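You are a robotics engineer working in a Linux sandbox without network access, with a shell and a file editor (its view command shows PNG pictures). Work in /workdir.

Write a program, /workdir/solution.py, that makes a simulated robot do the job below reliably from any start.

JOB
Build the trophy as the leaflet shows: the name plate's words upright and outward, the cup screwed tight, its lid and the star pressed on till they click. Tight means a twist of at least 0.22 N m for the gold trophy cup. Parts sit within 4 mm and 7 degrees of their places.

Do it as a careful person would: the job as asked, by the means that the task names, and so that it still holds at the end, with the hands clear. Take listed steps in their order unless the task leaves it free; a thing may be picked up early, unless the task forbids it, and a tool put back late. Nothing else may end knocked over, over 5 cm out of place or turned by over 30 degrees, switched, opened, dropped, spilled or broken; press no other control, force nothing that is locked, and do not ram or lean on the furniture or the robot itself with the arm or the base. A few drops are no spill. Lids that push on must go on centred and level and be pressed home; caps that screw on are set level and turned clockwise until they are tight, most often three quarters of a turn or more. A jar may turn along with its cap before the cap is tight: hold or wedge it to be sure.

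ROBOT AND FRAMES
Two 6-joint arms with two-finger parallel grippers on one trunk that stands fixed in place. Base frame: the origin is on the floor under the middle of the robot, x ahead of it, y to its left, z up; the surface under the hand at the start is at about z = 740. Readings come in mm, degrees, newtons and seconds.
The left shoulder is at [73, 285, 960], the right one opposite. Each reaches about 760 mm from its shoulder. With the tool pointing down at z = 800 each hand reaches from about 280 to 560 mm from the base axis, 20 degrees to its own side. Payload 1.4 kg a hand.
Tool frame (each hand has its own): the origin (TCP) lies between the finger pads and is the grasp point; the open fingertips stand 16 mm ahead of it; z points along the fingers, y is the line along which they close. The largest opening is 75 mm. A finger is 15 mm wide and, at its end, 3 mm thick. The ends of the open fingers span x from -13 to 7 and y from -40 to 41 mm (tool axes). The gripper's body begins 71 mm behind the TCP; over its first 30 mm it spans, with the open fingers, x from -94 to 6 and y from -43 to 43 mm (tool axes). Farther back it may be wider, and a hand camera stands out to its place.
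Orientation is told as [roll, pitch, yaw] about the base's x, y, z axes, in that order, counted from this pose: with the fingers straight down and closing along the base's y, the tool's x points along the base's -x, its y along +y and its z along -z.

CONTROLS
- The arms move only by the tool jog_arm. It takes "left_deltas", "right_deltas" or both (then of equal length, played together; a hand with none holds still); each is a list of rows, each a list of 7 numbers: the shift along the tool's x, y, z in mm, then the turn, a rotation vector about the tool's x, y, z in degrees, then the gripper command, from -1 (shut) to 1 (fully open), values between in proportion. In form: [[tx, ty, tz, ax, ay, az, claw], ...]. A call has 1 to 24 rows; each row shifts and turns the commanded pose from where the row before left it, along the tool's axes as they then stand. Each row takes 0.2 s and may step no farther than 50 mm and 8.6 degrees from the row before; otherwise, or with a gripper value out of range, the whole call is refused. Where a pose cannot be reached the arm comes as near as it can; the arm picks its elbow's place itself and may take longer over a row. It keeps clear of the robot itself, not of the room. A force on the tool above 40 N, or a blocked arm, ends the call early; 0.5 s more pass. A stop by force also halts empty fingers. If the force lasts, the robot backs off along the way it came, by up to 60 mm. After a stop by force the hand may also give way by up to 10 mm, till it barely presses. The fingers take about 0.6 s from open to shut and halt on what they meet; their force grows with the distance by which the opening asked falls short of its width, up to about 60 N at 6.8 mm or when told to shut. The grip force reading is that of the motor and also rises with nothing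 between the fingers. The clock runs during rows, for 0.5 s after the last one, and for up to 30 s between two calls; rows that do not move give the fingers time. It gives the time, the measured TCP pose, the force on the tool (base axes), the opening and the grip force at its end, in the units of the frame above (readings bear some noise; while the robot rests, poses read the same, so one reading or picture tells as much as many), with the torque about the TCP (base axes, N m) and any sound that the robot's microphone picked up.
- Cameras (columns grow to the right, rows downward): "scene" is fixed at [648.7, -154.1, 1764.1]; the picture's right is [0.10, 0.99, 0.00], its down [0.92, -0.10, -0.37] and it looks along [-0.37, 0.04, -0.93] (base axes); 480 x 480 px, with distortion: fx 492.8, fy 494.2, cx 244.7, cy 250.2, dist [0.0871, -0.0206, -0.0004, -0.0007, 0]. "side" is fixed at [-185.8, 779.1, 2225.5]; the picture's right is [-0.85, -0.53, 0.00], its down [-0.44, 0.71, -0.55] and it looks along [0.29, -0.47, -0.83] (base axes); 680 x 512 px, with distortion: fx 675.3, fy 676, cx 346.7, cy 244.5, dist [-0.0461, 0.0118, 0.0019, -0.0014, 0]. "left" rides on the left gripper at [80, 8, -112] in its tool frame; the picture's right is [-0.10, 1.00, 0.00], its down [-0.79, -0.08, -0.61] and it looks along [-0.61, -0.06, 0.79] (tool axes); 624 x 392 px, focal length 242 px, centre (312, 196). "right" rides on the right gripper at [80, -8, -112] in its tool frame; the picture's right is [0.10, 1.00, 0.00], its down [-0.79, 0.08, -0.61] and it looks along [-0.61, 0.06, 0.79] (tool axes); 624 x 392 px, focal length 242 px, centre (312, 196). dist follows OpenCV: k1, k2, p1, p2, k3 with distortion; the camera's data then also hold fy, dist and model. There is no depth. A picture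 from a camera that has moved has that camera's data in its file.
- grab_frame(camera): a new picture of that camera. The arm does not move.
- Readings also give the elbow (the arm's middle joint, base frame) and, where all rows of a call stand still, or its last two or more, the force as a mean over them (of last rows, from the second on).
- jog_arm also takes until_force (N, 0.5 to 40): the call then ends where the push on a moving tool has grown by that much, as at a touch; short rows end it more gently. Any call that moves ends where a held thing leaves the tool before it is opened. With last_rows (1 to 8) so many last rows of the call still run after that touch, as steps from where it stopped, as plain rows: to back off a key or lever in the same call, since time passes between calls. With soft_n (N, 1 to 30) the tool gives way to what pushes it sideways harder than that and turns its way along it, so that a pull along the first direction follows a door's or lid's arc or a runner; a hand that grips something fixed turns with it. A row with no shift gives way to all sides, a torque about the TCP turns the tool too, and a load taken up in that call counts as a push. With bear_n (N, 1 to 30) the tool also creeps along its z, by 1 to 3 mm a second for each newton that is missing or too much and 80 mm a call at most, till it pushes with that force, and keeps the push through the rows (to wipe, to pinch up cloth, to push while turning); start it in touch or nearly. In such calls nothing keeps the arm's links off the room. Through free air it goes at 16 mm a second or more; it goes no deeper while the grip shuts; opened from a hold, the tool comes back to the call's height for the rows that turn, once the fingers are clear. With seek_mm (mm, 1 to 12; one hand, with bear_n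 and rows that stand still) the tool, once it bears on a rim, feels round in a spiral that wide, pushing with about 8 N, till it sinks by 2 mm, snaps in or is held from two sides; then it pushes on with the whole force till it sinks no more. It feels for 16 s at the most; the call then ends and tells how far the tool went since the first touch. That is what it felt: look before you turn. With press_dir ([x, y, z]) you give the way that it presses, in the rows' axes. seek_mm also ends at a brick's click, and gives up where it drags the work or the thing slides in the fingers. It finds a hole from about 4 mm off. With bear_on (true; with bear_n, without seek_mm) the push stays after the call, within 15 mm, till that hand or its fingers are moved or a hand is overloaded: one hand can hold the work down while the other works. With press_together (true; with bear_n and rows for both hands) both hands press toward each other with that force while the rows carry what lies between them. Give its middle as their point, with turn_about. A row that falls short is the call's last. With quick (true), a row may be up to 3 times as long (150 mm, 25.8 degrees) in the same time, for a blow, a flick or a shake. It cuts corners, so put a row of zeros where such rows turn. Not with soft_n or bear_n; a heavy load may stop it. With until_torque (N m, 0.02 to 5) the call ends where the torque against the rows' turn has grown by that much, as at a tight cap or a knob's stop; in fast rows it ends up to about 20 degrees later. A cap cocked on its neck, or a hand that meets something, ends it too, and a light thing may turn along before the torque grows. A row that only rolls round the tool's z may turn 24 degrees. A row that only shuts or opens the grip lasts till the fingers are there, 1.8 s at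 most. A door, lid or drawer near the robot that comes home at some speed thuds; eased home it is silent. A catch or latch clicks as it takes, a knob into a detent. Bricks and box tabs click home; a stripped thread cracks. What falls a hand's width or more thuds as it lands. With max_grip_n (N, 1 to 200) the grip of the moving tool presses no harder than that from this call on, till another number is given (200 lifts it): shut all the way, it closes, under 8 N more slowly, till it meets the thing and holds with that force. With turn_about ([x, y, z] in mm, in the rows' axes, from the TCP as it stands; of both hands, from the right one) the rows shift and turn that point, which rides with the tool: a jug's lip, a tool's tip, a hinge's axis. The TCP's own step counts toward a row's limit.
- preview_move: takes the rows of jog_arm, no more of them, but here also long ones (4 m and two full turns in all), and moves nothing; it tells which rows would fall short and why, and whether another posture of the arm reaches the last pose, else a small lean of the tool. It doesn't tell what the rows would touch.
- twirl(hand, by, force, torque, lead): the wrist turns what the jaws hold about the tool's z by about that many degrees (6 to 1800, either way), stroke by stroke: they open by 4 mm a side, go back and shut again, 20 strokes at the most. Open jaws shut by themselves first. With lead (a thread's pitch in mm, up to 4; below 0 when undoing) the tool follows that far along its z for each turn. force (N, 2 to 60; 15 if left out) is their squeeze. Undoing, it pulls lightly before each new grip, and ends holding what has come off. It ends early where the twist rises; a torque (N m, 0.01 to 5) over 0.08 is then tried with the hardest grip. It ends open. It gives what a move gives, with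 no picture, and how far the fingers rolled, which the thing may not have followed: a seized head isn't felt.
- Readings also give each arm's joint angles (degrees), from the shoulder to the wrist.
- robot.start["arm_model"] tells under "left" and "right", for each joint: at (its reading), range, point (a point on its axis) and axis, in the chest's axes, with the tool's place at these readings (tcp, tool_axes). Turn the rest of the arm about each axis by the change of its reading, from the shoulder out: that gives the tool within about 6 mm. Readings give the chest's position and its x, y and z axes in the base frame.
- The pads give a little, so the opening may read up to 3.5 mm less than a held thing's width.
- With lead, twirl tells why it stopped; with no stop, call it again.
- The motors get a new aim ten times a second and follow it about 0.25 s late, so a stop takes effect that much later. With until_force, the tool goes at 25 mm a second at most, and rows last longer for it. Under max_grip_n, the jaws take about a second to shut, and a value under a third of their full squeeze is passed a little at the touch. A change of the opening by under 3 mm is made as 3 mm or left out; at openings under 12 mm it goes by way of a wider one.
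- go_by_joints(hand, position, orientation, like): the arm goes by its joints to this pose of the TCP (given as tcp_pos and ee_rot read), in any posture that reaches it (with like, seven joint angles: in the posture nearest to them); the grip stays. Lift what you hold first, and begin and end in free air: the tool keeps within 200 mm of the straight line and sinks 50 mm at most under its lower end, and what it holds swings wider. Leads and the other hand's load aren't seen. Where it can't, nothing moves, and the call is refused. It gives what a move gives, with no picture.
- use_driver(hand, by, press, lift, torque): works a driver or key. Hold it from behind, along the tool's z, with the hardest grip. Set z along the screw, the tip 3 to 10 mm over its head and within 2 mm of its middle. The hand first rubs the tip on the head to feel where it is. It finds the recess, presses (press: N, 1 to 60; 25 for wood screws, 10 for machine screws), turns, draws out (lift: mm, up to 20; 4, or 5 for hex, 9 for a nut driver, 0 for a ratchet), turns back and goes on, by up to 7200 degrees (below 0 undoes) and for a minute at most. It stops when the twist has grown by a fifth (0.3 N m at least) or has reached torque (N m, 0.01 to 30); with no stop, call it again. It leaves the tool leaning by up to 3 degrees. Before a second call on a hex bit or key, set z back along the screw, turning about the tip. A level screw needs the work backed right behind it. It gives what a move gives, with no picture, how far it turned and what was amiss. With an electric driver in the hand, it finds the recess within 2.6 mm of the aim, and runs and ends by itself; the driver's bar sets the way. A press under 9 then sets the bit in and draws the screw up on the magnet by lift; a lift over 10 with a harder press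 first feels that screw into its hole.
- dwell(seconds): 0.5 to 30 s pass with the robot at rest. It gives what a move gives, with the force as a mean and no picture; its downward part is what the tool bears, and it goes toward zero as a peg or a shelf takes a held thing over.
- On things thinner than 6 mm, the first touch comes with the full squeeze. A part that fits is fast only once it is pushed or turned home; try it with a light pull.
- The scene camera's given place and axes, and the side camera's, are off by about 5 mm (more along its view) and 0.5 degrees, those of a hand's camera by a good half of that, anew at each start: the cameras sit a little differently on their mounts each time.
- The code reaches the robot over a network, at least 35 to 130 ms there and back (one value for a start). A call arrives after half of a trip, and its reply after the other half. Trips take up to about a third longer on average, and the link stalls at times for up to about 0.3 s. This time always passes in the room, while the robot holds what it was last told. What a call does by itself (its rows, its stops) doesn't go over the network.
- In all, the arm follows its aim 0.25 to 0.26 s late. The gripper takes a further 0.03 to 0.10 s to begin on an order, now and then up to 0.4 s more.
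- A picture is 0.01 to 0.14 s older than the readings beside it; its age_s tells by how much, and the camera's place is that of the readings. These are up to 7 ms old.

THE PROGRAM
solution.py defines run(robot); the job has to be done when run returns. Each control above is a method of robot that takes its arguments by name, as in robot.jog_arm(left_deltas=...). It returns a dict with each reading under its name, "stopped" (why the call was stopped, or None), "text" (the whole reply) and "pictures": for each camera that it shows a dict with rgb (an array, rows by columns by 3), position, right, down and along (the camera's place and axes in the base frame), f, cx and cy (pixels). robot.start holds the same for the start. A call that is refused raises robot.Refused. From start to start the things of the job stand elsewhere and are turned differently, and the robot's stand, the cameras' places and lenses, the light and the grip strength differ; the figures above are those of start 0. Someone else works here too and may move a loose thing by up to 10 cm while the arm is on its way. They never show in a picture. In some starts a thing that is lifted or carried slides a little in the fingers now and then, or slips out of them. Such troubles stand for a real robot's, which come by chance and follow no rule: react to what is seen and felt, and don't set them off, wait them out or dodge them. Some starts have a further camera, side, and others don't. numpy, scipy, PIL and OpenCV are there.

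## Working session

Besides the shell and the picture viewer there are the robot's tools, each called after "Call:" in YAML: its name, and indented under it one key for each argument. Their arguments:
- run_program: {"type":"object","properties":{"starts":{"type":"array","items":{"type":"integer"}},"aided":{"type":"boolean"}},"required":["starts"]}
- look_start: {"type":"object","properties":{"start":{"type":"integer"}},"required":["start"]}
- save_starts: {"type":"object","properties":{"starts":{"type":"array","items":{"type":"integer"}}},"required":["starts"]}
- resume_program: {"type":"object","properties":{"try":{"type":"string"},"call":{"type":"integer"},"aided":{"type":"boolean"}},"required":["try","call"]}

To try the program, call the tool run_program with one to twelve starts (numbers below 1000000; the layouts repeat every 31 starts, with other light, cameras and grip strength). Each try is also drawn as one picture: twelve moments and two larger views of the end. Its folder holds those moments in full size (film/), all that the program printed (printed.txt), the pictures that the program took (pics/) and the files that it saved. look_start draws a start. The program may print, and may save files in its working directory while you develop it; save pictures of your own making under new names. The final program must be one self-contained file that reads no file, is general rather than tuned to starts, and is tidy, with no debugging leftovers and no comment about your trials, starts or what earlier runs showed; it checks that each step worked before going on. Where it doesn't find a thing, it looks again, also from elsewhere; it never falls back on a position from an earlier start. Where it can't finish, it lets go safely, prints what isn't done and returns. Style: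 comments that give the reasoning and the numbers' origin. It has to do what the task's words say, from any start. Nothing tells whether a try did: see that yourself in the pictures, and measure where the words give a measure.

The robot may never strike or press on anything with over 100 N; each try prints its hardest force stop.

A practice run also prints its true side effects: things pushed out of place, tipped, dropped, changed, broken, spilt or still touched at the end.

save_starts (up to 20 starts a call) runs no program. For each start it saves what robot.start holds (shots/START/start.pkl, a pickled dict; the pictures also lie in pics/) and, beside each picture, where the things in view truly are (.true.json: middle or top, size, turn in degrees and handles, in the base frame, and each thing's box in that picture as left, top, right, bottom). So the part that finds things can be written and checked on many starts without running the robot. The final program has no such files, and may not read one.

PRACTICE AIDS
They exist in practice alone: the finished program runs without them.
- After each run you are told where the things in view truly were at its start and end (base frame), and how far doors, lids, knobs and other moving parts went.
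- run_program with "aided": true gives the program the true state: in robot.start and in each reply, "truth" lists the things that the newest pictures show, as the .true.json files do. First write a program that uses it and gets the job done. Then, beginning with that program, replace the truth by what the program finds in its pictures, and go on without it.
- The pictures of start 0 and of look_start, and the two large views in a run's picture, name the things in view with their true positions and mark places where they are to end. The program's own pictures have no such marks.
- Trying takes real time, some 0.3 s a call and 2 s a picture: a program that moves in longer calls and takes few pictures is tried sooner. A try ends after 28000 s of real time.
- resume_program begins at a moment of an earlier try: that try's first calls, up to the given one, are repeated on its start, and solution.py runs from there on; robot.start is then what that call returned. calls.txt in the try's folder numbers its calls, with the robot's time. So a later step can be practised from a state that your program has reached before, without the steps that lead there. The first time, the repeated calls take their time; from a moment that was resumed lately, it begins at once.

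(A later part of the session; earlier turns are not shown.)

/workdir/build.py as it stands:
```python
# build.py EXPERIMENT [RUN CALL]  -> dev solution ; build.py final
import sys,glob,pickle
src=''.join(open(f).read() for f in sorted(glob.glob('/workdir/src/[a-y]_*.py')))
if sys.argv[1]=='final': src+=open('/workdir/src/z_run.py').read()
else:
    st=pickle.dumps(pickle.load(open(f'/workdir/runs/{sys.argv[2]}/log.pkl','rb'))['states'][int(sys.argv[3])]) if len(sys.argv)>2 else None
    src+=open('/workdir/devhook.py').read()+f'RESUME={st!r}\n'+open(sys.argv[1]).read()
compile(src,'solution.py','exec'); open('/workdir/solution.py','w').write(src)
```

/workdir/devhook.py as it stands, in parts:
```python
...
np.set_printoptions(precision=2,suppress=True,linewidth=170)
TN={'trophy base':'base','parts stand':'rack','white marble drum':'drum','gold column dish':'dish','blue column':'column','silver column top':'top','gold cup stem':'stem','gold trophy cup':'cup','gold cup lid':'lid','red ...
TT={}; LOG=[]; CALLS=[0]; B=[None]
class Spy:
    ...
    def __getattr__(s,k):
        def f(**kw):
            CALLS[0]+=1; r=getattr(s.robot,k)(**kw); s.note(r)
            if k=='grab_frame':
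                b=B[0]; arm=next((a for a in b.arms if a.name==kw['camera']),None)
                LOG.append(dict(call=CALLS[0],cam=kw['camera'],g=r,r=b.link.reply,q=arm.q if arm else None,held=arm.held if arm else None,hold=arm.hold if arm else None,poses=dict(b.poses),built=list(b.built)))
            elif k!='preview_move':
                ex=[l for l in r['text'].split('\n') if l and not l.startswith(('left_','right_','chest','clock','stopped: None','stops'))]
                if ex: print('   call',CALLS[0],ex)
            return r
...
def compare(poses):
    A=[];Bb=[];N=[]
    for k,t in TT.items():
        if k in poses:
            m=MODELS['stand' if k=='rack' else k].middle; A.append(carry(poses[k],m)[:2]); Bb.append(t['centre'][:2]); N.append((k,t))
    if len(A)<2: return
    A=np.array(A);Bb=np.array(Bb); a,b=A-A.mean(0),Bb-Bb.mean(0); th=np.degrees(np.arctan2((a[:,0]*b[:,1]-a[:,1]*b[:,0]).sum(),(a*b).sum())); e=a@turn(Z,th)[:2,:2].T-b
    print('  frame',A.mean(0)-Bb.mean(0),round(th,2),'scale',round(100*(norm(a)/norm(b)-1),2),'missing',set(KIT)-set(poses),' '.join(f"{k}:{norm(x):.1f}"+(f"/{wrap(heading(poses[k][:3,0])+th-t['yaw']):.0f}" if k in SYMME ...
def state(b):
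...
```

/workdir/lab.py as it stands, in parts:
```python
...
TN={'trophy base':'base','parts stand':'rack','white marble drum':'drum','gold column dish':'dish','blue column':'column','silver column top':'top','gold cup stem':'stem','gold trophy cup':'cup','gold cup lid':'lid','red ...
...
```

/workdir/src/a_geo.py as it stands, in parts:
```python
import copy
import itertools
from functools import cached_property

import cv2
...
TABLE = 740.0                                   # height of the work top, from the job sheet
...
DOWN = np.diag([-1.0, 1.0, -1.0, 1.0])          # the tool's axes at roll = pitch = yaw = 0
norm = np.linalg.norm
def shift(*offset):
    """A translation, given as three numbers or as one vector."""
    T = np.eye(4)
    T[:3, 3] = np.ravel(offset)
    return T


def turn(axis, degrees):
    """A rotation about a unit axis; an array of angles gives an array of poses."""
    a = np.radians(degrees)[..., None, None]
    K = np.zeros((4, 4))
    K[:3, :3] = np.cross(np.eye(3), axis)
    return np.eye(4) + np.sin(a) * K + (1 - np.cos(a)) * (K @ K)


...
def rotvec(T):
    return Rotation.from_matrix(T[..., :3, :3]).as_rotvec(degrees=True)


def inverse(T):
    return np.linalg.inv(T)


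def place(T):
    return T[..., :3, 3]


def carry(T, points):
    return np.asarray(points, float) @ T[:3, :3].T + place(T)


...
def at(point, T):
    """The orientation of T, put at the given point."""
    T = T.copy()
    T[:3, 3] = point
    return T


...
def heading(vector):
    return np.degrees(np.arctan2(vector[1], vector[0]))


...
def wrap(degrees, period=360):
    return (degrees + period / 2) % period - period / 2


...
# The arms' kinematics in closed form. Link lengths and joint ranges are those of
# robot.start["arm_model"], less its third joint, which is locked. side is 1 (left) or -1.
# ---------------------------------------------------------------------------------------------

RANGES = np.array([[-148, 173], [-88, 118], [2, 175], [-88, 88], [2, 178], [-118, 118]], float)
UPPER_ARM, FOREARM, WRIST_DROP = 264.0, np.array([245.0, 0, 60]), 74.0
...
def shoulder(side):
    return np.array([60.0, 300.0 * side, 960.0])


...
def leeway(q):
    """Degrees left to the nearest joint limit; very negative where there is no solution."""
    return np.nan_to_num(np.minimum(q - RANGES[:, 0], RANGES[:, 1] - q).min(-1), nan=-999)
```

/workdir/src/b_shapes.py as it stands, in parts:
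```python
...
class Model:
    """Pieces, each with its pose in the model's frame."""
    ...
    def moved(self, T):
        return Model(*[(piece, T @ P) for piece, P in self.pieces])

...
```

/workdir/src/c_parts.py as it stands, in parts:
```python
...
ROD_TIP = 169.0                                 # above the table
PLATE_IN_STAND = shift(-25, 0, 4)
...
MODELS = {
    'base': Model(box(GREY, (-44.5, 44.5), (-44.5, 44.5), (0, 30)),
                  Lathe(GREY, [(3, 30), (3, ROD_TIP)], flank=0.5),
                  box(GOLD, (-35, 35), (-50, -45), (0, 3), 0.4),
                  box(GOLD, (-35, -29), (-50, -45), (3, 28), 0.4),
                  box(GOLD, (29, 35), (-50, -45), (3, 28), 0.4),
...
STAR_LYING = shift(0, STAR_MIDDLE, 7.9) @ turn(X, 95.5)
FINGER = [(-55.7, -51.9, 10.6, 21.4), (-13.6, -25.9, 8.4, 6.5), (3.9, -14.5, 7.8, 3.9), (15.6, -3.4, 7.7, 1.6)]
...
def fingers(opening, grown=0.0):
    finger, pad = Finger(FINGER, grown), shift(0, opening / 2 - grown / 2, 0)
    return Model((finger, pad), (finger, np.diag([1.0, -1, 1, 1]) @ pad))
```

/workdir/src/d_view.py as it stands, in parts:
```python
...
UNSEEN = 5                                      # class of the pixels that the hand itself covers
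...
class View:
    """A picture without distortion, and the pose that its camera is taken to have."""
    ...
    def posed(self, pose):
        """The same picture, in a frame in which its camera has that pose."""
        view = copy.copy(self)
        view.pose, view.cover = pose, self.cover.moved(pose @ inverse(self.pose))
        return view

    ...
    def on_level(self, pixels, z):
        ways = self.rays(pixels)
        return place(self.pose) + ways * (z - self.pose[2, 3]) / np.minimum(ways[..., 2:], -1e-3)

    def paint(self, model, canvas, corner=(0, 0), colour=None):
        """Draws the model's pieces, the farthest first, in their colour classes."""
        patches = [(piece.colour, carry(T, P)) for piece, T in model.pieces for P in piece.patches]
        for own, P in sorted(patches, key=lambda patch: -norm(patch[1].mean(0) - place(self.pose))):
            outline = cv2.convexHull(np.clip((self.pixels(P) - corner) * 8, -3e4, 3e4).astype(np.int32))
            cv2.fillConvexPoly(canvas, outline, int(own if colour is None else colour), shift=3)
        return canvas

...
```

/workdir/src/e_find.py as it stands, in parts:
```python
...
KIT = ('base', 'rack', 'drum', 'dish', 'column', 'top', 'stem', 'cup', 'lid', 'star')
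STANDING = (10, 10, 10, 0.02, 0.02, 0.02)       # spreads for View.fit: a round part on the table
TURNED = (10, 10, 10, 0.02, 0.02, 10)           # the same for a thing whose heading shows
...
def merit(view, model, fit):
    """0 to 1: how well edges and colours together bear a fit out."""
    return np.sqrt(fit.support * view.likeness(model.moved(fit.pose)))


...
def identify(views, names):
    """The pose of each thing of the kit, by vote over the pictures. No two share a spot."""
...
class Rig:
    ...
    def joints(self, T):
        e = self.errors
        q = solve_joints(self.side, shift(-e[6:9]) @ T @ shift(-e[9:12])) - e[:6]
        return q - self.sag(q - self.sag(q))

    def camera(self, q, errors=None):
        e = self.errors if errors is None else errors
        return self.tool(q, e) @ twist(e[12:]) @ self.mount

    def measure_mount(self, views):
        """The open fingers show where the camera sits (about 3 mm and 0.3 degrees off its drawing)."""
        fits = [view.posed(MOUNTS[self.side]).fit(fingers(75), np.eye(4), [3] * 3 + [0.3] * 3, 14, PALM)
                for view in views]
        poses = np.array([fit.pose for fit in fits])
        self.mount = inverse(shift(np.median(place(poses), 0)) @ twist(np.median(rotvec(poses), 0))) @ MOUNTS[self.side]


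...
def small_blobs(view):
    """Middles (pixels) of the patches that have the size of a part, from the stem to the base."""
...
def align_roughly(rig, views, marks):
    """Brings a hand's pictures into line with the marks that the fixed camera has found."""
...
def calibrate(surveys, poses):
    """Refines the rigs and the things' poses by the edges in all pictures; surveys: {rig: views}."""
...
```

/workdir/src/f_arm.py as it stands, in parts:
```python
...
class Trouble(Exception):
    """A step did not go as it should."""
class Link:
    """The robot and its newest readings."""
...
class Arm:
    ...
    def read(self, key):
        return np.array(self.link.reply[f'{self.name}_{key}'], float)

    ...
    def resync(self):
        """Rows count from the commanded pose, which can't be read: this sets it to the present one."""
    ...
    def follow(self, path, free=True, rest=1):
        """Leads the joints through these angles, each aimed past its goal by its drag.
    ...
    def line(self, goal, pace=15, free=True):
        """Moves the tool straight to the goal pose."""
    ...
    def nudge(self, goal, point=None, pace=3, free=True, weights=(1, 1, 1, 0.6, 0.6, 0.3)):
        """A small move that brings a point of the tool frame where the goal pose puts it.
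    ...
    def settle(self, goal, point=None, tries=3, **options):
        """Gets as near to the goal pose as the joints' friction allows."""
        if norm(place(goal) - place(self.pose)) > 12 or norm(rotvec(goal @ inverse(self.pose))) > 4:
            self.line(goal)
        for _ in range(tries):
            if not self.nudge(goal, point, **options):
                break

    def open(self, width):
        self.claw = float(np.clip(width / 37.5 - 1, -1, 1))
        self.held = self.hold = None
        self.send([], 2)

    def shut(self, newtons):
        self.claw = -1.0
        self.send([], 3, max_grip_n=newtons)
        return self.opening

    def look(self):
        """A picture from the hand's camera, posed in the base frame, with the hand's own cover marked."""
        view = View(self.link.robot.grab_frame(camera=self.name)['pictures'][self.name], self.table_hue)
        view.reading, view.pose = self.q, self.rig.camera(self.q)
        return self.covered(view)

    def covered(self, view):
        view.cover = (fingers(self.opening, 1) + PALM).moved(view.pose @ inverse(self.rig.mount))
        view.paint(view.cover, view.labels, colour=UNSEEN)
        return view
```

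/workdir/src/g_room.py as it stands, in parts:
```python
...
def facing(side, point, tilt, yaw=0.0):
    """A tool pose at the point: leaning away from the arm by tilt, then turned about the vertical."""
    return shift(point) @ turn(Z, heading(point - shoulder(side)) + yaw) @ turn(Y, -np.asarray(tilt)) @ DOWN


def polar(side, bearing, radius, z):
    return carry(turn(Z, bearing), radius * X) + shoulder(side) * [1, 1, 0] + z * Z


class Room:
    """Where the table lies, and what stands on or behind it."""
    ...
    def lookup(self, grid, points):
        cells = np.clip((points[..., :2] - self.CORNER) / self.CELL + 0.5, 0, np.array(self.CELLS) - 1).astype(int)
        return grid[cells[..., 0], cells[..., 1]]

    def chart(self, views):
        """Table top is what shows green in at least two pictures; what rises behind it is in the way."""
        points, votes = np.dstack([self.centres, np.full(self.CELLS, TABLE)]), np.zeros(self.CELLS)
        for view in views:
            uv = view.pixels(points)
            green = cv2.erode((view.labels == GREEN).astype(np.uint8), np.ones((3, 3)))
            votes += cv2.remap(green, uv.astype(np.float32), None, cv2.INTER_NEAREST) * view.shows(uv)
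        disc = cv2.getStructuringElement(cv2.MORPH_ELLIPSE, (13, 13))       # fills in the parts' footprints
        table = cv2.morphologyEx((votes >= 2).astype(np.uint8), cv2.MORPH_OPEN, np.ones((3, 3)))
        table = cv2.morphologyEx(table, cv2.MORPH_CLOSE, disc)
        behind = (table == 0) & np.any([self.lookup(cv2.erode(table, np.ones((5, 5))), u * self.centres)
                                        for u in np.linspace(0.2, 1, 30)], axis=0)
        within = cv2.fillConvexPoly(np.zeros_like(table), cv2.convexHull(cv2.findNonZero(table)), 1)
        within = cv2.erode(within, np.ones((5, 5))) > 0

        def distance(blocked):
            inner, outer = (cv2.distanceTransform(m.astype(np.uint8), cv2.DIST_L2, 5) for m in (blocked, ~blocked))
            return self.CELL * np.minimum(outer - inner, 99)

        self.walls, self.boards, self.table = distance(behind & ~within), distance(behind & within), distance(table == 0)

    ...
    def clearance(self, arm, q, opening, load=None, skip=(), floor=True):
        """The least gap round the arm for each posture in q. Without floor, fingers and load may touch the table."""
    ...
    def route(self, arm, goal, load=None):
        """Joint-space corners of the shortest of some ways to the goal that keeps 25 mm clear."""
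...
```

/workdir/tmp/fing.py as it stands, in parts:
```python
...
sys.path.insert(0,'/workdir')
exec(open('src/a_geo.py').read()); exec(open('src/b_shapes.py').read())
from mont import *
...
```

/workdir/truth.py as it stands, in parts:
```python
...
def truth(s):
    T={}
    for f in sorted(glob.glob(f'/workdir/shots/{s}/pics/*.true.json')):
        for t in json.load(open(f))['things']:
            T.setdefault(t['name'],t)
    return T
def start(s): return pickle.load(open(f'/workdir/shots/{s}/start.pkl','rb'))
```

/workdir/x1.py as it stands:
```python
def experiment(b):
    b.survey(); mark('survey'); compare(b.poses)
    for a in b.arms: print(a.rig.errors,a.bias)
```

```bash
cd /workdir && python - <<'E'
import re
def sub(f,a,b,n=1):
    s=open(f).read(); assert a in s,(f,a); open(f,'w').write(s.replace(a,b,n))
sub('src/a_geo.py','''    """A translation, given as three numbers or as one vector."""
    T = np.eye(4)
    T[:3, 3] = np.ravel(offset)
    return T''','''    """A translation, given as three numbers or as a vector; an array of vectors gives an array of poses."""
    offset = np.asarray(offset[0] if len(offset) == 1 else offset, float)
    T = np.tile(np.eye(4), (*offset.shape[:-1], 1, 1))
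    T[..., :3, 3] = offset
    return T''')
sub('src/a_geo.py','''# robot.start["arm_model"], less its third joint, which is locked. side is 1 (left) or -1.''','''# robot.start["arm_model"], less its third joint, which is locked; the elbow is kept 8 degrees
# short of straight. side is 1 (left) or -1.''')
sub('src/a_geo.py','[-88, 118], [2, 175]','[-88, 118], [22, 175]')
sub('src/g_room.py','''        table = cv2.morphologyEx(table, cv2.MORPH_CLOSE, disc)
''','''        patches = cv2.connectedComponents(cv2.morphologyEx(table, cv2.MORPH_CLOSE, disc))[1]
        table = (patches == np.bincount(patches[patches > 0]).argmax()).astype(np.uint8)
''')
sub('devhook.py',"ex=[l for l in r['text'].split('\\n') if l and not","ex=[l for l in r['text'].split('\\n') if l and 'joints allow a turn' not in l and not")
E
cat > src/h_bench.py <<'E'


# ---------------------------------------------------------------------------------------------
# The bench: what is known of the things on it, and how to look at them.
# ---------------------------------------------------------------------------------------------

# Each part's pose in the finished trophy, from the leaflet and the parts' heights.
SEATS = {'plate': shift(0, -46.7, 3), 'drum': shift(0, 0, 30), 'dish': shift(0, 0, 48), 'column': shift(0, 0, 52),
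         'top': shift(0, 0, 116), 'stem': shift(0, 0, 132), 'cup': shift(0, 0, 160), 'lid': shift(0, 0, 212),
         'star': shift(0, 0, 234)}

# Viewpoints for measuring an arm: bearing from the line to the parts, radius, height, tilt, swing, roll.
# They stay above the rod (z = 909) and bring every joint into play.
SURVEY = [(0, 250, 1000, 0, 0, 0), (22, 360, 965, 5, 0, -10), (28, 300, 970, 0, 0, -60), (15, 340, 980, 15, -30, -25),
          (0, 420, 965, 22, 0, 0), (-15, 340, 980, 15, 30, 25), (-25, 330, 970, 0, 0, 60), (-20, 370, 965, 5, 0, 10),
          (-8, 400, 965, 12, -15, 80), (8, 400, 965, 12, 15, -80), (0, 330, 1060, 20, 0, 0)]


class Bench:
    def __init__(self, robot):
        self.link = Link(robot)
        self.arms = [Arm(self.link, 'left'), Arm(self.link, 'right')]
        self.room = Room(self.arms)
        self.poses, self.built = {}, []         # loose things' poses; the parts that are on the base

    def model(self, name):
        if name == 'base':
            return sum((MODELS[part].moved(SEATS[part]) for part in self.built), MODELS['base'])
        return MODELS[name]

    def top(self, name):
        return carry(self.poses[name], self.model(name).points)[:, 2].max()

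    def note(self, name, pose):
        """Records where a thing now stands (None: nowhere), for finding it and for keeping clear of it."""
        posts = self.room.posts
        for key in (name, 'rod') if name == 'base' else (name,):
            self.poses.pop(key, None)
            posts.pop(key, None)
        if pose is None:
            return
        self.poses[name] = pose
        if name == 'base':
            stack = max([0] + [place(SEATS[part])[2] + MODELS[part].points[:, 2].max() for part in self.built if part != 'plate'])
            posts[name] = [(*carry(pose, [x, y, 0])[:2], 34, TABLE + 41) for x in (-22, 22) for y in (-25, 22)]
            posts['rod'] = [(*pose[:2, 3], 10, TABLE + ROD_TIP), (*pose[:2, 3], 29, TABLE + stack)]
        elif name in ('stand', 'plate'):
            length, radius = (58, 24) if name == 'stand' else (24, 10)
            posts[name] = [(*carry(pose, MODELS[name].middle + x * X)[:2], radius, self.top(name))
                           for x in np.linspace(-length, length, 5)]
        else:
            middle = carry(pose, MODELS[name].middle)[:2]
            posts[name] = [(*middle, norm(carry(pose, MODELS[name].points)[:, :2] - middle, axis=1).max(), self.top(name))]

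    def load(self, arm):
        """Some points on the held thing, in the tool frame."""
        if arm.held:
            points = self.model(arm.held).points
            return carry(arm.hold, points[::len(points) // 60 + 1])

    def travel(self, arm, goal):
        q = arm.rig.joints(goal)
        if leeway(q) < 0:
            raise Trouble(f'the {arm.name} arm cannot reach that far')
        arm.swing(self.room.route(arm, q, self.load(arm)), 22 if arm.held else 36)

    def park(self, arm):
        """Takes an arm high and to its own side, out of the other's way."""
        home = facing(arm.side, polar(arm.side, 22 * arm.side, 270, 1070), 25)
        if norm(place(arm.pose) - place(home)) > 25:
            self.travel(arm, home)

    def use(self, arm):
        for other in self.arms:
            if other is not arm:
                self.park(other)

    def tour(self, arm, target, viewpoints):
        """Pictures of the table round the target from those viewpoints that are free."""
        views = []
        for bearing, radius, z, tilt, swing, roll in viewpoints:
            point = polar(arm.side, heading(target - shoulder(arm.side)) + bearing, radius, z)
            goal = facing(arm.side, point, tilt) @ turn(X, -swing) @ turn(Z, -roll)
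            q = arm.rig.joints(goal)
            if leeway(q) > 2 and self.room.clearance(arm, q, arm.opening, self.load(arm)) > 20:
                self.travel(arm, goal)
                views.append(arm.look())
        return views

    def survey(self):
        """Finds the kit, and measures both arms against it."""
        for arm in self.arms:
            arm.resync()
            arm.open(75)
        # Until the things are known, nothing may sweep lower than the rod's tip.
        self.room.posts['unknown'] = [(450, 0, 600, TABLE + ROD_TIP)]
        for arm in self.arms:
            self.park(arm)
        scene = View(self.link.robot.grab_frame(camera='scene')['pictures']['scene'])
        marks = scene.on_level(small_blobs(scene), TABLE + 12)
        marks = marks[(marks[:, 0] > 180) & (norm(marks[:, :2], axis=1) < 850)]
        if len(marks) < 3:
            raise Trouble('the parts are not in view')
        surveys = {}
        for arm in self.arms:
            views = surveys[arm.rig] = self.tour(arm, np.median(marks, 0), SURVEY)
            self.park(arm)
            arm.table_hue = np.median([view.table_hue for view in views], 0)
            arm.rig.measure_mount(views[::2])
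            for view in views:
                arm.covered(view)
            align_roughly(arm.rig, views, marks)
        poses = identify([view.posed(rig.camera(view.reading)) for rig in surveys for view in surveys[rig]], KIT)
        calibrate(surveys, poses)
        self.room.chart([scene] + [view.posed(rig.camera(view.reading)) for rig in surveys for view in surveys[rig]])
        del self.room.posts['unknown']
        self.enter(poses)

    def enter(self, poses):
        for name, pose in poses.items():
            if name == 'rack':
                self.note('plate', pose @ PLATE_IN_STAND)
            self.note('stand' if name == 'rack' else name, pose)

    def observe(self, arm):
        """Takes a picture, and measures in it how the held thing sits in the fingers."""
        view = arm.look()
        if arm.held:
            model, own = self.model(arm.held), view.posed(arm.rig.mount)
            # The jaws centre a thing, but it may slide along the pads and swivel between them.
            fit = own.fit(model, arm.hold, (2, 0.5, 1.5, 0.7, 4, 0.7), 8)
            print('    hold', arm.held, round(fit.support, 2), round(merit(own, model, fit), 2), place(fit.pose) - place(arm.hold), rotvec(fit.pose @ inverse(arm.hold)), arm.opening)  #DBG
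            if merit(own, model, fit) < 0.4:
                raise Trouble(f'the {arm.held} is not in the fingers as it should be')
            arm.hold = fit.pose
            held = model.moved(view.pose @ inverse(arm.rig.mount) @ arm.hold)
            view.cover += held
            view.paint(held, view.labels, colour=UNSEEN)
        return view

    def sight(self, view, name):
        """The pose that a picture gives a thing near its noted place, or None if it isn't there."""
        model, guess, company = self.model(name), self.poses[name], (name,)
        if name == 'plate' and guess[2, 2] > 0.9:
            model, company = MODELS['rack'].moved(inverse(PLATE_IN_STAND)), ('plate', 'stand')
        others = sum((self.model(other).moved(T) for other, T in self.poses.items()
                      if other not in company and norm(place(T) - place(guess)) < 170), Model())
        spin = 0.02 if name in ROUND and abs(guess[2, 2]) > 0.99 else 8
        fit = view.fit(model, guess, (10, 10, 1.5, 0.15, 0.15, spin), 16, others)
        print('    sight', name, round(fit.support, 2), round(merit(view, model, fit), 2), place(fit.pose) - place(guess), rotvec(fit.pose @ inverse(guess)))  #DBG
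        if merit(view, model, fit) < 0.5:
            return None
        self.note(name, at([*fit.pose[:2, 3], guess[2, 3]], turn(Z, rotvec(fit.pose @ inverse(guess))[2]) @ guess))
        return fit.pose

    def locate(self, arm, name):
        """A thing's pose, from a fresh picture."""
        pose = self.sight(self.observe(arm), name)
        if pose is None:
            raise Trouble(f'the {name} is not where it was')
        return pose
E
cat > src/i_hands.py <<'E'


# ---------------------------------------------------------------------------------------------
# Fetching things and setting them down.
# ---------------------------------------------------------------------------------------------

# Where the pads meet a part: the height on its axis, how far ahead of the TCP, the part's width
# there, the squeeze in N, the least height of the fingertips, and the tool's turns about the axis.
Grip = namedtuple('Grip', 'height ahead width squeeze floor spins')
ANY_WAY = np.arange(0, 360, 15)
GRIPS = {'base': [Grip(134, 0, 6, 60, 60, ANY_WAY)],
         'plate': [Grip(32, 9, 62, 15, 23, [90, 270]), Grip(32, 9, 2, 30, 23, [0, 180])],
         'drum': [Grip(9, 9, 55.7, 40, 1, ANY_WAY)],
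         'dish': [Grip(4, 11, 53.6, 40, 0, ANY_WAY)],
         'column': [Grip(55, 0, 39.1, 30, 20, ANY_WAY)],
         'top': [Grip(10, 9, 47.7, 40, 1, ANY_WAY)],
         'stem': [Grip(26, 4, 24, 40, 6, ANY_WAY)],
         'cup': [Grip(54, 2, 55.2, 40, 20, ANY_WAY)],
         'lid': [Grip(26, 8, 15.8, 40, 19, ANY_WAY)],
         'star': [Grip(21, 11, 22.3, 20, 0, [90, 270])]}
FINGERTIP = np.array([[x, 0, FINGER[-1][0], 1] for x in FINGER[-1][1:3]])
BASE_WEIGHT = 8.0                               # N, as the arm felt it

# A way to move a thing: the arm, its grip, the tool's pose in the thing's frame, and where to.
Plan = namedtuple('Plan', 'cost arm grip tool target')


def fingertip_height(tools):
    return (tools[..., 2, :] @ FINGERTIP.T).min(-1)


def backed(tools, top):
    """The tool poses drawn back along their own axes, till the fingertips are 22 mm over that height."""
    length = np.clip((top + 22 - fingertip_height(tools)) / np.maximum(-tools[..., 2, 2], 0.1), 35, 110)
    return tools @ shift(-length[..., None] * Z)


def tools_for(grip, pose):
    """Tool poses for this grip on a thing: the jaws close level, and the fingers point downward."""
    pad = shift(0.45 * grip.ahead - 4, 0, grip.ahead)           # on the finger's slanting middle line
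    tools = pose @ shift(0, 0, grip.height) @ turn(Z, grip.spins)[:, None] @ turn(Y, np.arange(0, 360, 5)) @ DOWN @ inverse(pad)
    tools = tools[(abs(tools[..., 2, 1]) < 0.06) & (tools[..., 2, 2] < -0.45)]
    floor = pose[2, 3] + grip.floor if pose[2, 2] > 0.9 else TABLE
    return shift(np.maximum(floor - fingertip_height(tools), 0)[:, None] * Z) @ tools


class Handler(Bench):
    def strain(self, arm, stages, opening, skip):
        """How awkward it is to lead the tool through these stages (each an array of poses); inf if it can't."""
        q = arm.rig.joints(np.array(stages))
        spare = leeway(q).min(0)
        cost = np.full(len(spare), np.inf)
        q, spare, able = q[:, spare > 1.5], spare[spare > 1.5], spare > 1.5
        if able.any():
            gap = self.room.clearance(arm, q, opening, skip=skip, floor=False).min(0)
            cost[able] = (np.maximum(14 - spare, 0) / 5) ** 2 + ((q[0, :, 4] - 90) / 30) ** 2 + (q[0, :, 5] / 80) ** 2 + \
                np.where(gap > 1, (np.maximum(15 - gap, 0) / 7) ** 2, np.inf)
        return cost

    def plan(self, name, targets, prices=0.0, rises=(0, 30), skip=(), lean=60, arms=None):
        """The easiest way to take a thing and bring it to one of the target poses, each with its price.

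        rises: the heights over a target through which it has to pass. lean: the most that the tool
        may lean from the vertical there. Returns None if there is no way.
        """
        best, pose = Plan(np.inf, *[None] * 4), self.poses[name]
        own = (name, 'rod') if name == 'base' else (name, 'stand') if name == 'plate' else (name,)
        for arm, grip in itertools.product(arms or self.arms, GRIPS[name]):
            opening, tools = min(grip.width + 24, 75), tools_for(grip, pose)
            if not len(tools):
                continue
            taking = self.strain(arm, [tools, backed(tools, self.top(name)), shift(20 * Z) @ tools], opening, own)
            tools, taking = inverse(pose) @ tools[taking < np.inf], taking[taking < np.inf]
            leans = np.degrees(np.arccos(np.clip(-targets[:, 2, :3] @ tools[:, :3, 2].T, -1, 1)))
            least = np.where(leans <= lean + 1, np.reshape(prices, (-1, 1)) + taking + (leans / 25) ** 2, np.inf)
            order = np.argsort(least, axis=None)
            for first in range(0, min(len(order), 40000), 500):
                m, n = np.unravel_index(order[first:first + 500], least.shape)
                if least[m[0], n[0]] >= best.cost:
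                    break
                ends = targets[m] @ tools[n]
                stages = [shift(rise * Z) @ ends for rise in rises] + [shift(rises[0] * Z) @ ends @ shift(-50 * Z)]
                cost = least[m, n] + self.strain(arm, stages, opening, (*own, *skip))
                k = cost.argmin()
                if cost[k] < best.cost:
                    best = Plan(cost[k], arm, grip, tools[n[k]], targets[m[k]])
        return best if best.arm else None

    def close_on(self, arm, name, grip, goal, top):
        """Goes in from the backed-off pose and shuts the jaws on the thing."""
        arm.settle(backed(goal, top), tries=1)
        arm.line(goal @ shift(-14 * Z))
        arm.nudge(goal @ shift(-14 * Z))
        arm.line(goal, pace=5, free=False)
        width = arm.shut(grip.squeeze)
        print('    shut', name, width, place(arm.pose) - place(goal), rotvec(arm.pose @ inverse(goal)))  #DBG
        # The pads give by up to 3.5 mm.
        if not max(grip.width - 4.5, 0.5) < width < grip.width + 2.5:
            self.let_go(arm, top)
            raise Trouble(f'the fingers did not close on the {name} as they should')

    def fetch(self, name, plan):
        """Looks at the thing from close by, takes it, and lifts it clear."""
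        arm = plan.arm
        self.use(arm)
        arm.open(plan.grip.width + 24)
        self.travel(arm, backed(self.poses[name] @ plan.tool, self.top(name)))
        pose = self.locate(arm, name)
        self.close_on(arm, name, plan.grip, pose @ plan.tool, self.top(name))
        hold = inverse(arm.pose) @ pose
        arm.held, arm.hold = name, shift(-carry(hold, plan.grip.height * Z)[1] * Y) @ hold
        self.note(name, None)
        arm.push = BASE_WEIGHT * Z * (name == 'base')
        arm.line(shift(20 * Z) @ arm.pose, pace=6)
        self.observe(arm)

    def let_go(self, arm, top):
        """Opens the fingers and draws them back till they are over that height."""
        arm.open(arm.opening + 20)
        arm.line(backed(arm.pose, top))

    def set_down(self, arm, target):
        name = arm.held
        self.travel(arm, shift(25 * Z) @ target @ inverse(arm.hold))
        self.observe(arm)
        goal = target @ inverse(arm.hold)
        arm.settle(shift(8 * Z) @ goal, tries=1)
        arm.line(shift(-2 * Z) @ goal, pace=3, free=False)
        if arm.push.any():
            arm.press(0)
        self.note(name, target)
        self.let_go(arm, self.top(name))
        self.locate(arm, name)

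    def free_spots(self, name, radius):
        """Places on the table with room for a thing of that radius, and the room to spare at each."""
        spots = np.dstack([self.room.centres, np.full(Room.CELLS, TABLE)])[::2, ::2].reshape(-1, 3)
        skip = (name, 'rod') if name == 'base' else (name,)
        spare = np.minimum(self.room.gap(spots, skip), 3 * (self.room.lookup(self.room.table, spots) - radius) + radius) - radius
        return spots[spare > 15], spare[spare > 15]
E
cat > src/j_job.py <<'E'


# ---------------------------------------------------------------------------------------------
# The job.
# ---------------------------------------------------------------------------------------------

class Job(Handler):
    def site_prices(self, spots, spare):
        """How ill each spot suits the building: the cup, lid and star need an upright tool high over it."""
        prices = []
        for arm in self.arms:
            radius = norm((spots - shoulder(arm.side))[:, :2], axis=1)
            far = sum(norm((place(T) - shoulder(arm.side))[:2]) > 570 for name, T in self.poses.items() if name in SEATS)
            prices.append(np.where((radius > 220) & (radius < 390), ((radius - 285) / 35) ** 2 + 0.7 * far, np.inf))
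        return np.min(prices, 0) + (np.maximum(90 - spare, 0) / 30) ** 2
E
python - <<'E'
def sub(f,a,b,n=1):
    s=open(f).read(); assert a in s,(f,a); open(f,'w').write(s.replace(a,b,n))
sub('/workdir/src/a_geo.py','import itertools\n','import itertools\nfrom collections import namedtuple\n')
sub('/workdir/src/e_find.py',"STANDING = (10","ROUND = KIT[2:-1]\nSTANDING = (10")
sub('/workdir/src/f_arm.py','''    def open(self, width):''','''    def press(self, newtons):
        """Bears down with that force, where the tool is."""
        self.push = -newtons * Z
        self.follow([self.q], free=False, rest=3)

    def open(self, width):''')
E
cat >> lab.py <<'E'
class FakeRobot:
    class Refused(Exception): pass
    def __init__(s,start): s.start=start
def fake(s):
    """Job with true poses for layout s, both arms parked, table = generous"""
    b=Job(FakeRobot(start(s))); T={TN[k]:v for k,v in truth(s).items() if k in TN}
    for k,t in T.items():
        if k=='plate': continue
        P=shift(*t['centre'][:2],TABLE)@turn(Z,t['yaw'])
        b.enter({k:P@STAR_LYING if k=='star' else P})
    for a in b.arms:
        H=facing(a.side, polar(a.side, 22*a.side, 270, 1070), 25); a.link.reply=dict(a.link.reply); b.link.reply[a.name+'_tcp_pos']=place(H); b.link.reply[a.name+'_ee_rot']=Rotation.from_matrix((H@inverse(DOWN))[:3,:3]).as_euler('xyz',degrees=True)
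    st=start(s); vs=[View(st['pictures']['scene'])]*2
    b.room.chart(vs)
    return b,T
E
export OMP_NUM_THREADS=1 OPENBLAS_NUM_THREADS=1; cat > tmp/t3.py <<'E'
exec(open('/workdir/lab.py').read())
for s in range(31):
    b,T=fake(s)
    if 'plate' not in b.poses: print(s,'no rack'); continue
    out=[]
    for arm in b.arms:
        for gi,g in enumerate(GRIPS['plate']):
            tools=tools_for(g,b.poses['plate'])
            c=b.strain(arm,[tools,backed(tools,b.top('plate')),shift(20*Z)@tools],min(g.width+24,75),('plate','stand'))
            loc=inverse(b.poses['plate'])@tools
            tl=np.degrees(np.arctan2(tools[:,2,0]*-1,-tools[:,2,2]))
            if (c<np.inf).any(): out.append(f"{arm.name[0]}{'ef'[gi]} "+' '.join(f"{t:.0f}:{x:.1f}" for t,x in zip(tl,c) if x<np.inf and (gi==0 and t>30 or gi==1 and (t<-10 or t>45))))
    print(s,wrap(T['plate']['yaw']-T['rack']['yaw']) if 'plate' in T else None,(place(b.poses['plate'])[:2]-T['plate']['centre'][:2]).round() if 'plate' in T else None,' | '.join(out)[:200])
E
python tmp/t3.py
```

```text
0 0.0 [ 1. -0.] le 60:3.7 55:1.8 50:0.6 45:0.5 40:0.4 35:0.3 30:0.2 | lf -15:1.4 60:5.7 55:4.3 50:3.6 45:3.1 -15:1.9 -20:2.0 -25:2.2 -30:2.5 -35:2.8 -40:3.2 -45:3.7 -50:4.7 | re 60:4.1 55:2.6 50:2.1 45:1.8 40:1.5 35:
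1 0.0 [ 0. -1.] 
2 0.0 [0. 0.] le 60:0.9 55:0.0 50:0.0 45:0.0 40:0.0 35:0.0 30:0.0 | lf -15:1.2 -20:1.4 -25:1.6 -30:4.7 -35:7.5 | re 55:9.4
3 no rack
4 0.0 [ 1. -0.] le 60:2.2 55:0.7 50:0.6 45:0.5 40:0.4 35:0.3 30:0.2 | lf -15:0.7 -20:0.8 -25:2.3 -15:1.8 -20:2.0 -25:2.2 -30:2.4 -35:3.0 | re 60:2.9 55:2.4 50:2.0 45:1.7 40:1.4 | rf 55:2.4 50:1.7 45:1.4
5 0.0 [ 1. -1.] le 60:2.7 55:2.6 50:2.8 45:3.1 40:2.0 35:0.3 30:0.0
6 0.0 [-0. -0.] le 60:4.8 55:4.3 50:4.0 | lf 60:1.5 55:1.1 50:0.9 45:0.8 | re 60:0.6 55:0.2 50:0.3 45:0.1 40:0.0 35:0.0 30:0.0
7 no rack
8 0.0 [1. 1.] le 50:2.4 45:1.8 40:1.5 | lf 60:2.4 55:1.9 50:1.6 45:1.4 | re 50:1.0 45:0.1 40:0.1 35:0.1 30:0.1
9 0.0 [ 1. -0.] le 60:3.2 55:7.8 | re 60:3.0 55:0.1 50:0.1
10 0.0 [ 1. -0.] le 50:1.0 45:0.1 40:0.1 35:0.0 30:0.0
11 0.0 [ 1. -0.] le 55:4.3 50:0.7 45:0.5 40:0.4 35:0.3 30:0.2 | lf -15:0.7 -20:0.8 -25:1.1 -30:3.9
12 0.0 [1. 0.] le 60:1.9 55:1.1 50:1.0 45:0.8 40:0.7 35:0.5 30:0.4 | lf 50:6.1 45:2.5 -15:4.9 -20:4.4 -25:4.2 -30:4.1 -35:4.3 -40:4.6 -45:5.1 -50:6.9 | re 60:0.9 55:1.6
13 no rack
14 0.0 [-0. -1.] le 50:4.4 45:2.1 40:1.2 35:0.8 30:0.6 | lf 55:6.1 50:2.7 45:2.3 -20:8.0 -25:7.3 -30:6.9 -35:6.8 -40:6.9 -45:8.1 | re 50:3.6 45:1.5 40:1.1 35:0.6 30:0.5 | rf -20:8.2 -25:8.2 -30:8.0 -35:9.9 -40:10.5 -4
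15 0.0 [ 0. -0.] le 60:0.7 55:0.2 50:0.2 45:0.2 40:0.1 35:0.1 30:0.1 | re 60:3.2 55:2.6 50:2.2 45:1.8 40:1.5 35:1.3 30:4.2 | rf 60:2.4 55:1.9 50:1.6 45:1.3
16 0.0 [-0. -0.] lf -15:0.8 -20:1.2
17 0.0 [ 1. -0.] 
18 0.0 [ 1. -0.] le 40:3.0 35:0.3 30:0.0 | lf -15:2.5 45:8.6 -15:1.4 -20:1.5 -25:1.7 -30:2.1 -35:3.8
19 0.0 [0. 0.] le 50:0.1 45:0.1 40:0.1 35:0.1 30:0.0 | lf -15:1.5 -20:1.7 -25:1.9 -30:2.2 -35:3.4 45:5.8
20 0.0 [ 0. -0.] le 60:2.5 55:0.5 50:0.4 45:0.4 40:0.3 35:0.2 30:0.2 | lf -15:0.7 -20:0.8 -25:1.0 -30:1.1 -35:2.7 -15:1.7 -20:1.8 -25:4.0 | re 60:3.5 55:2.9 50:2.5 45:2.1 40:2.4 | rf 55:1.9 50:1.3 45:1.1
21 0.0 [ 1. -0.] le 60:0.6 55:0.2 50:0.2 45:0.2 40:0.1 35:0.1 30:0.1
22 0.0 [-0. -1.] rf 60:0.3 55:0.1 50:0.1 45:0.1
23 0.0 [-0. -0.] le 60:1.2 55:0.2 50:0.1 45:0.1 40:0.1 35:0.1 30:0.1 | lf -15:1.0 -20:1.3 -25:3.7 55:6.7 50:4.2 45:3.6 -15:1.7 -20:4.2 | rf 60:2.1
24 0.0 [ 0. -0.] le 60:0.9 55:0.8 50:0.7 45:0.5 40:0.1 35:0.1 30:0.1 | lf 55:12.5 50:5.0 45:3.5 -15:1.6 -20:1.7 -25:2.0 -30:2.5
25 0.0 [1. 1.] le 60:0.9 55:0.4 50:0.3 45:0.3 40:0.2 35:0.2 30:0.1
26 0.0 [ 0. -0.] le 60:0.8 55:0.4 50:0.3 45:0.3 40:0.2 35:0.2 30:0.2
27 0.0 [1. 0.] le 55:4.7 50:2.5 45:1.4 40:1.1 35:0.9 30:0.7 | lf 55:5.9 50:2.3 45:1.8 | re 55:1.4 50:0.4
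28 0.0 [-0. -0.] le 55:1.8 50:0.0 45:0.0 40:0.0 35:0.0 30:0.0 | lf -15:1.3 -20:1.4 -25:1.5 -30:1.8 -35:2.0 -40:2.3 -45:5.1 -15:1.0 -20:1.1 -25:1.3 -30:1.5 -35:1.7 -40:1.9 -45:2.2 -50:3.0 -55:9.5 45:6.4
29 no rack
30 no rack
```

```bash
cd /workdir && python - <<'E'
def sub(f,a,b,n=1):
    s=open(f).read(); assert a in s,(f,a); open(f,'w').write(s.replace(a,b,n))
sub('devhook.py',"'parts stand':'rack'","'parts stand':'stand'")
sub('devhook.py',"set(KIT)-set(poses)","set(KIT)-set(poses)-{'rack'}")
E
python build.py x1.py
```

```text
(no output)
```

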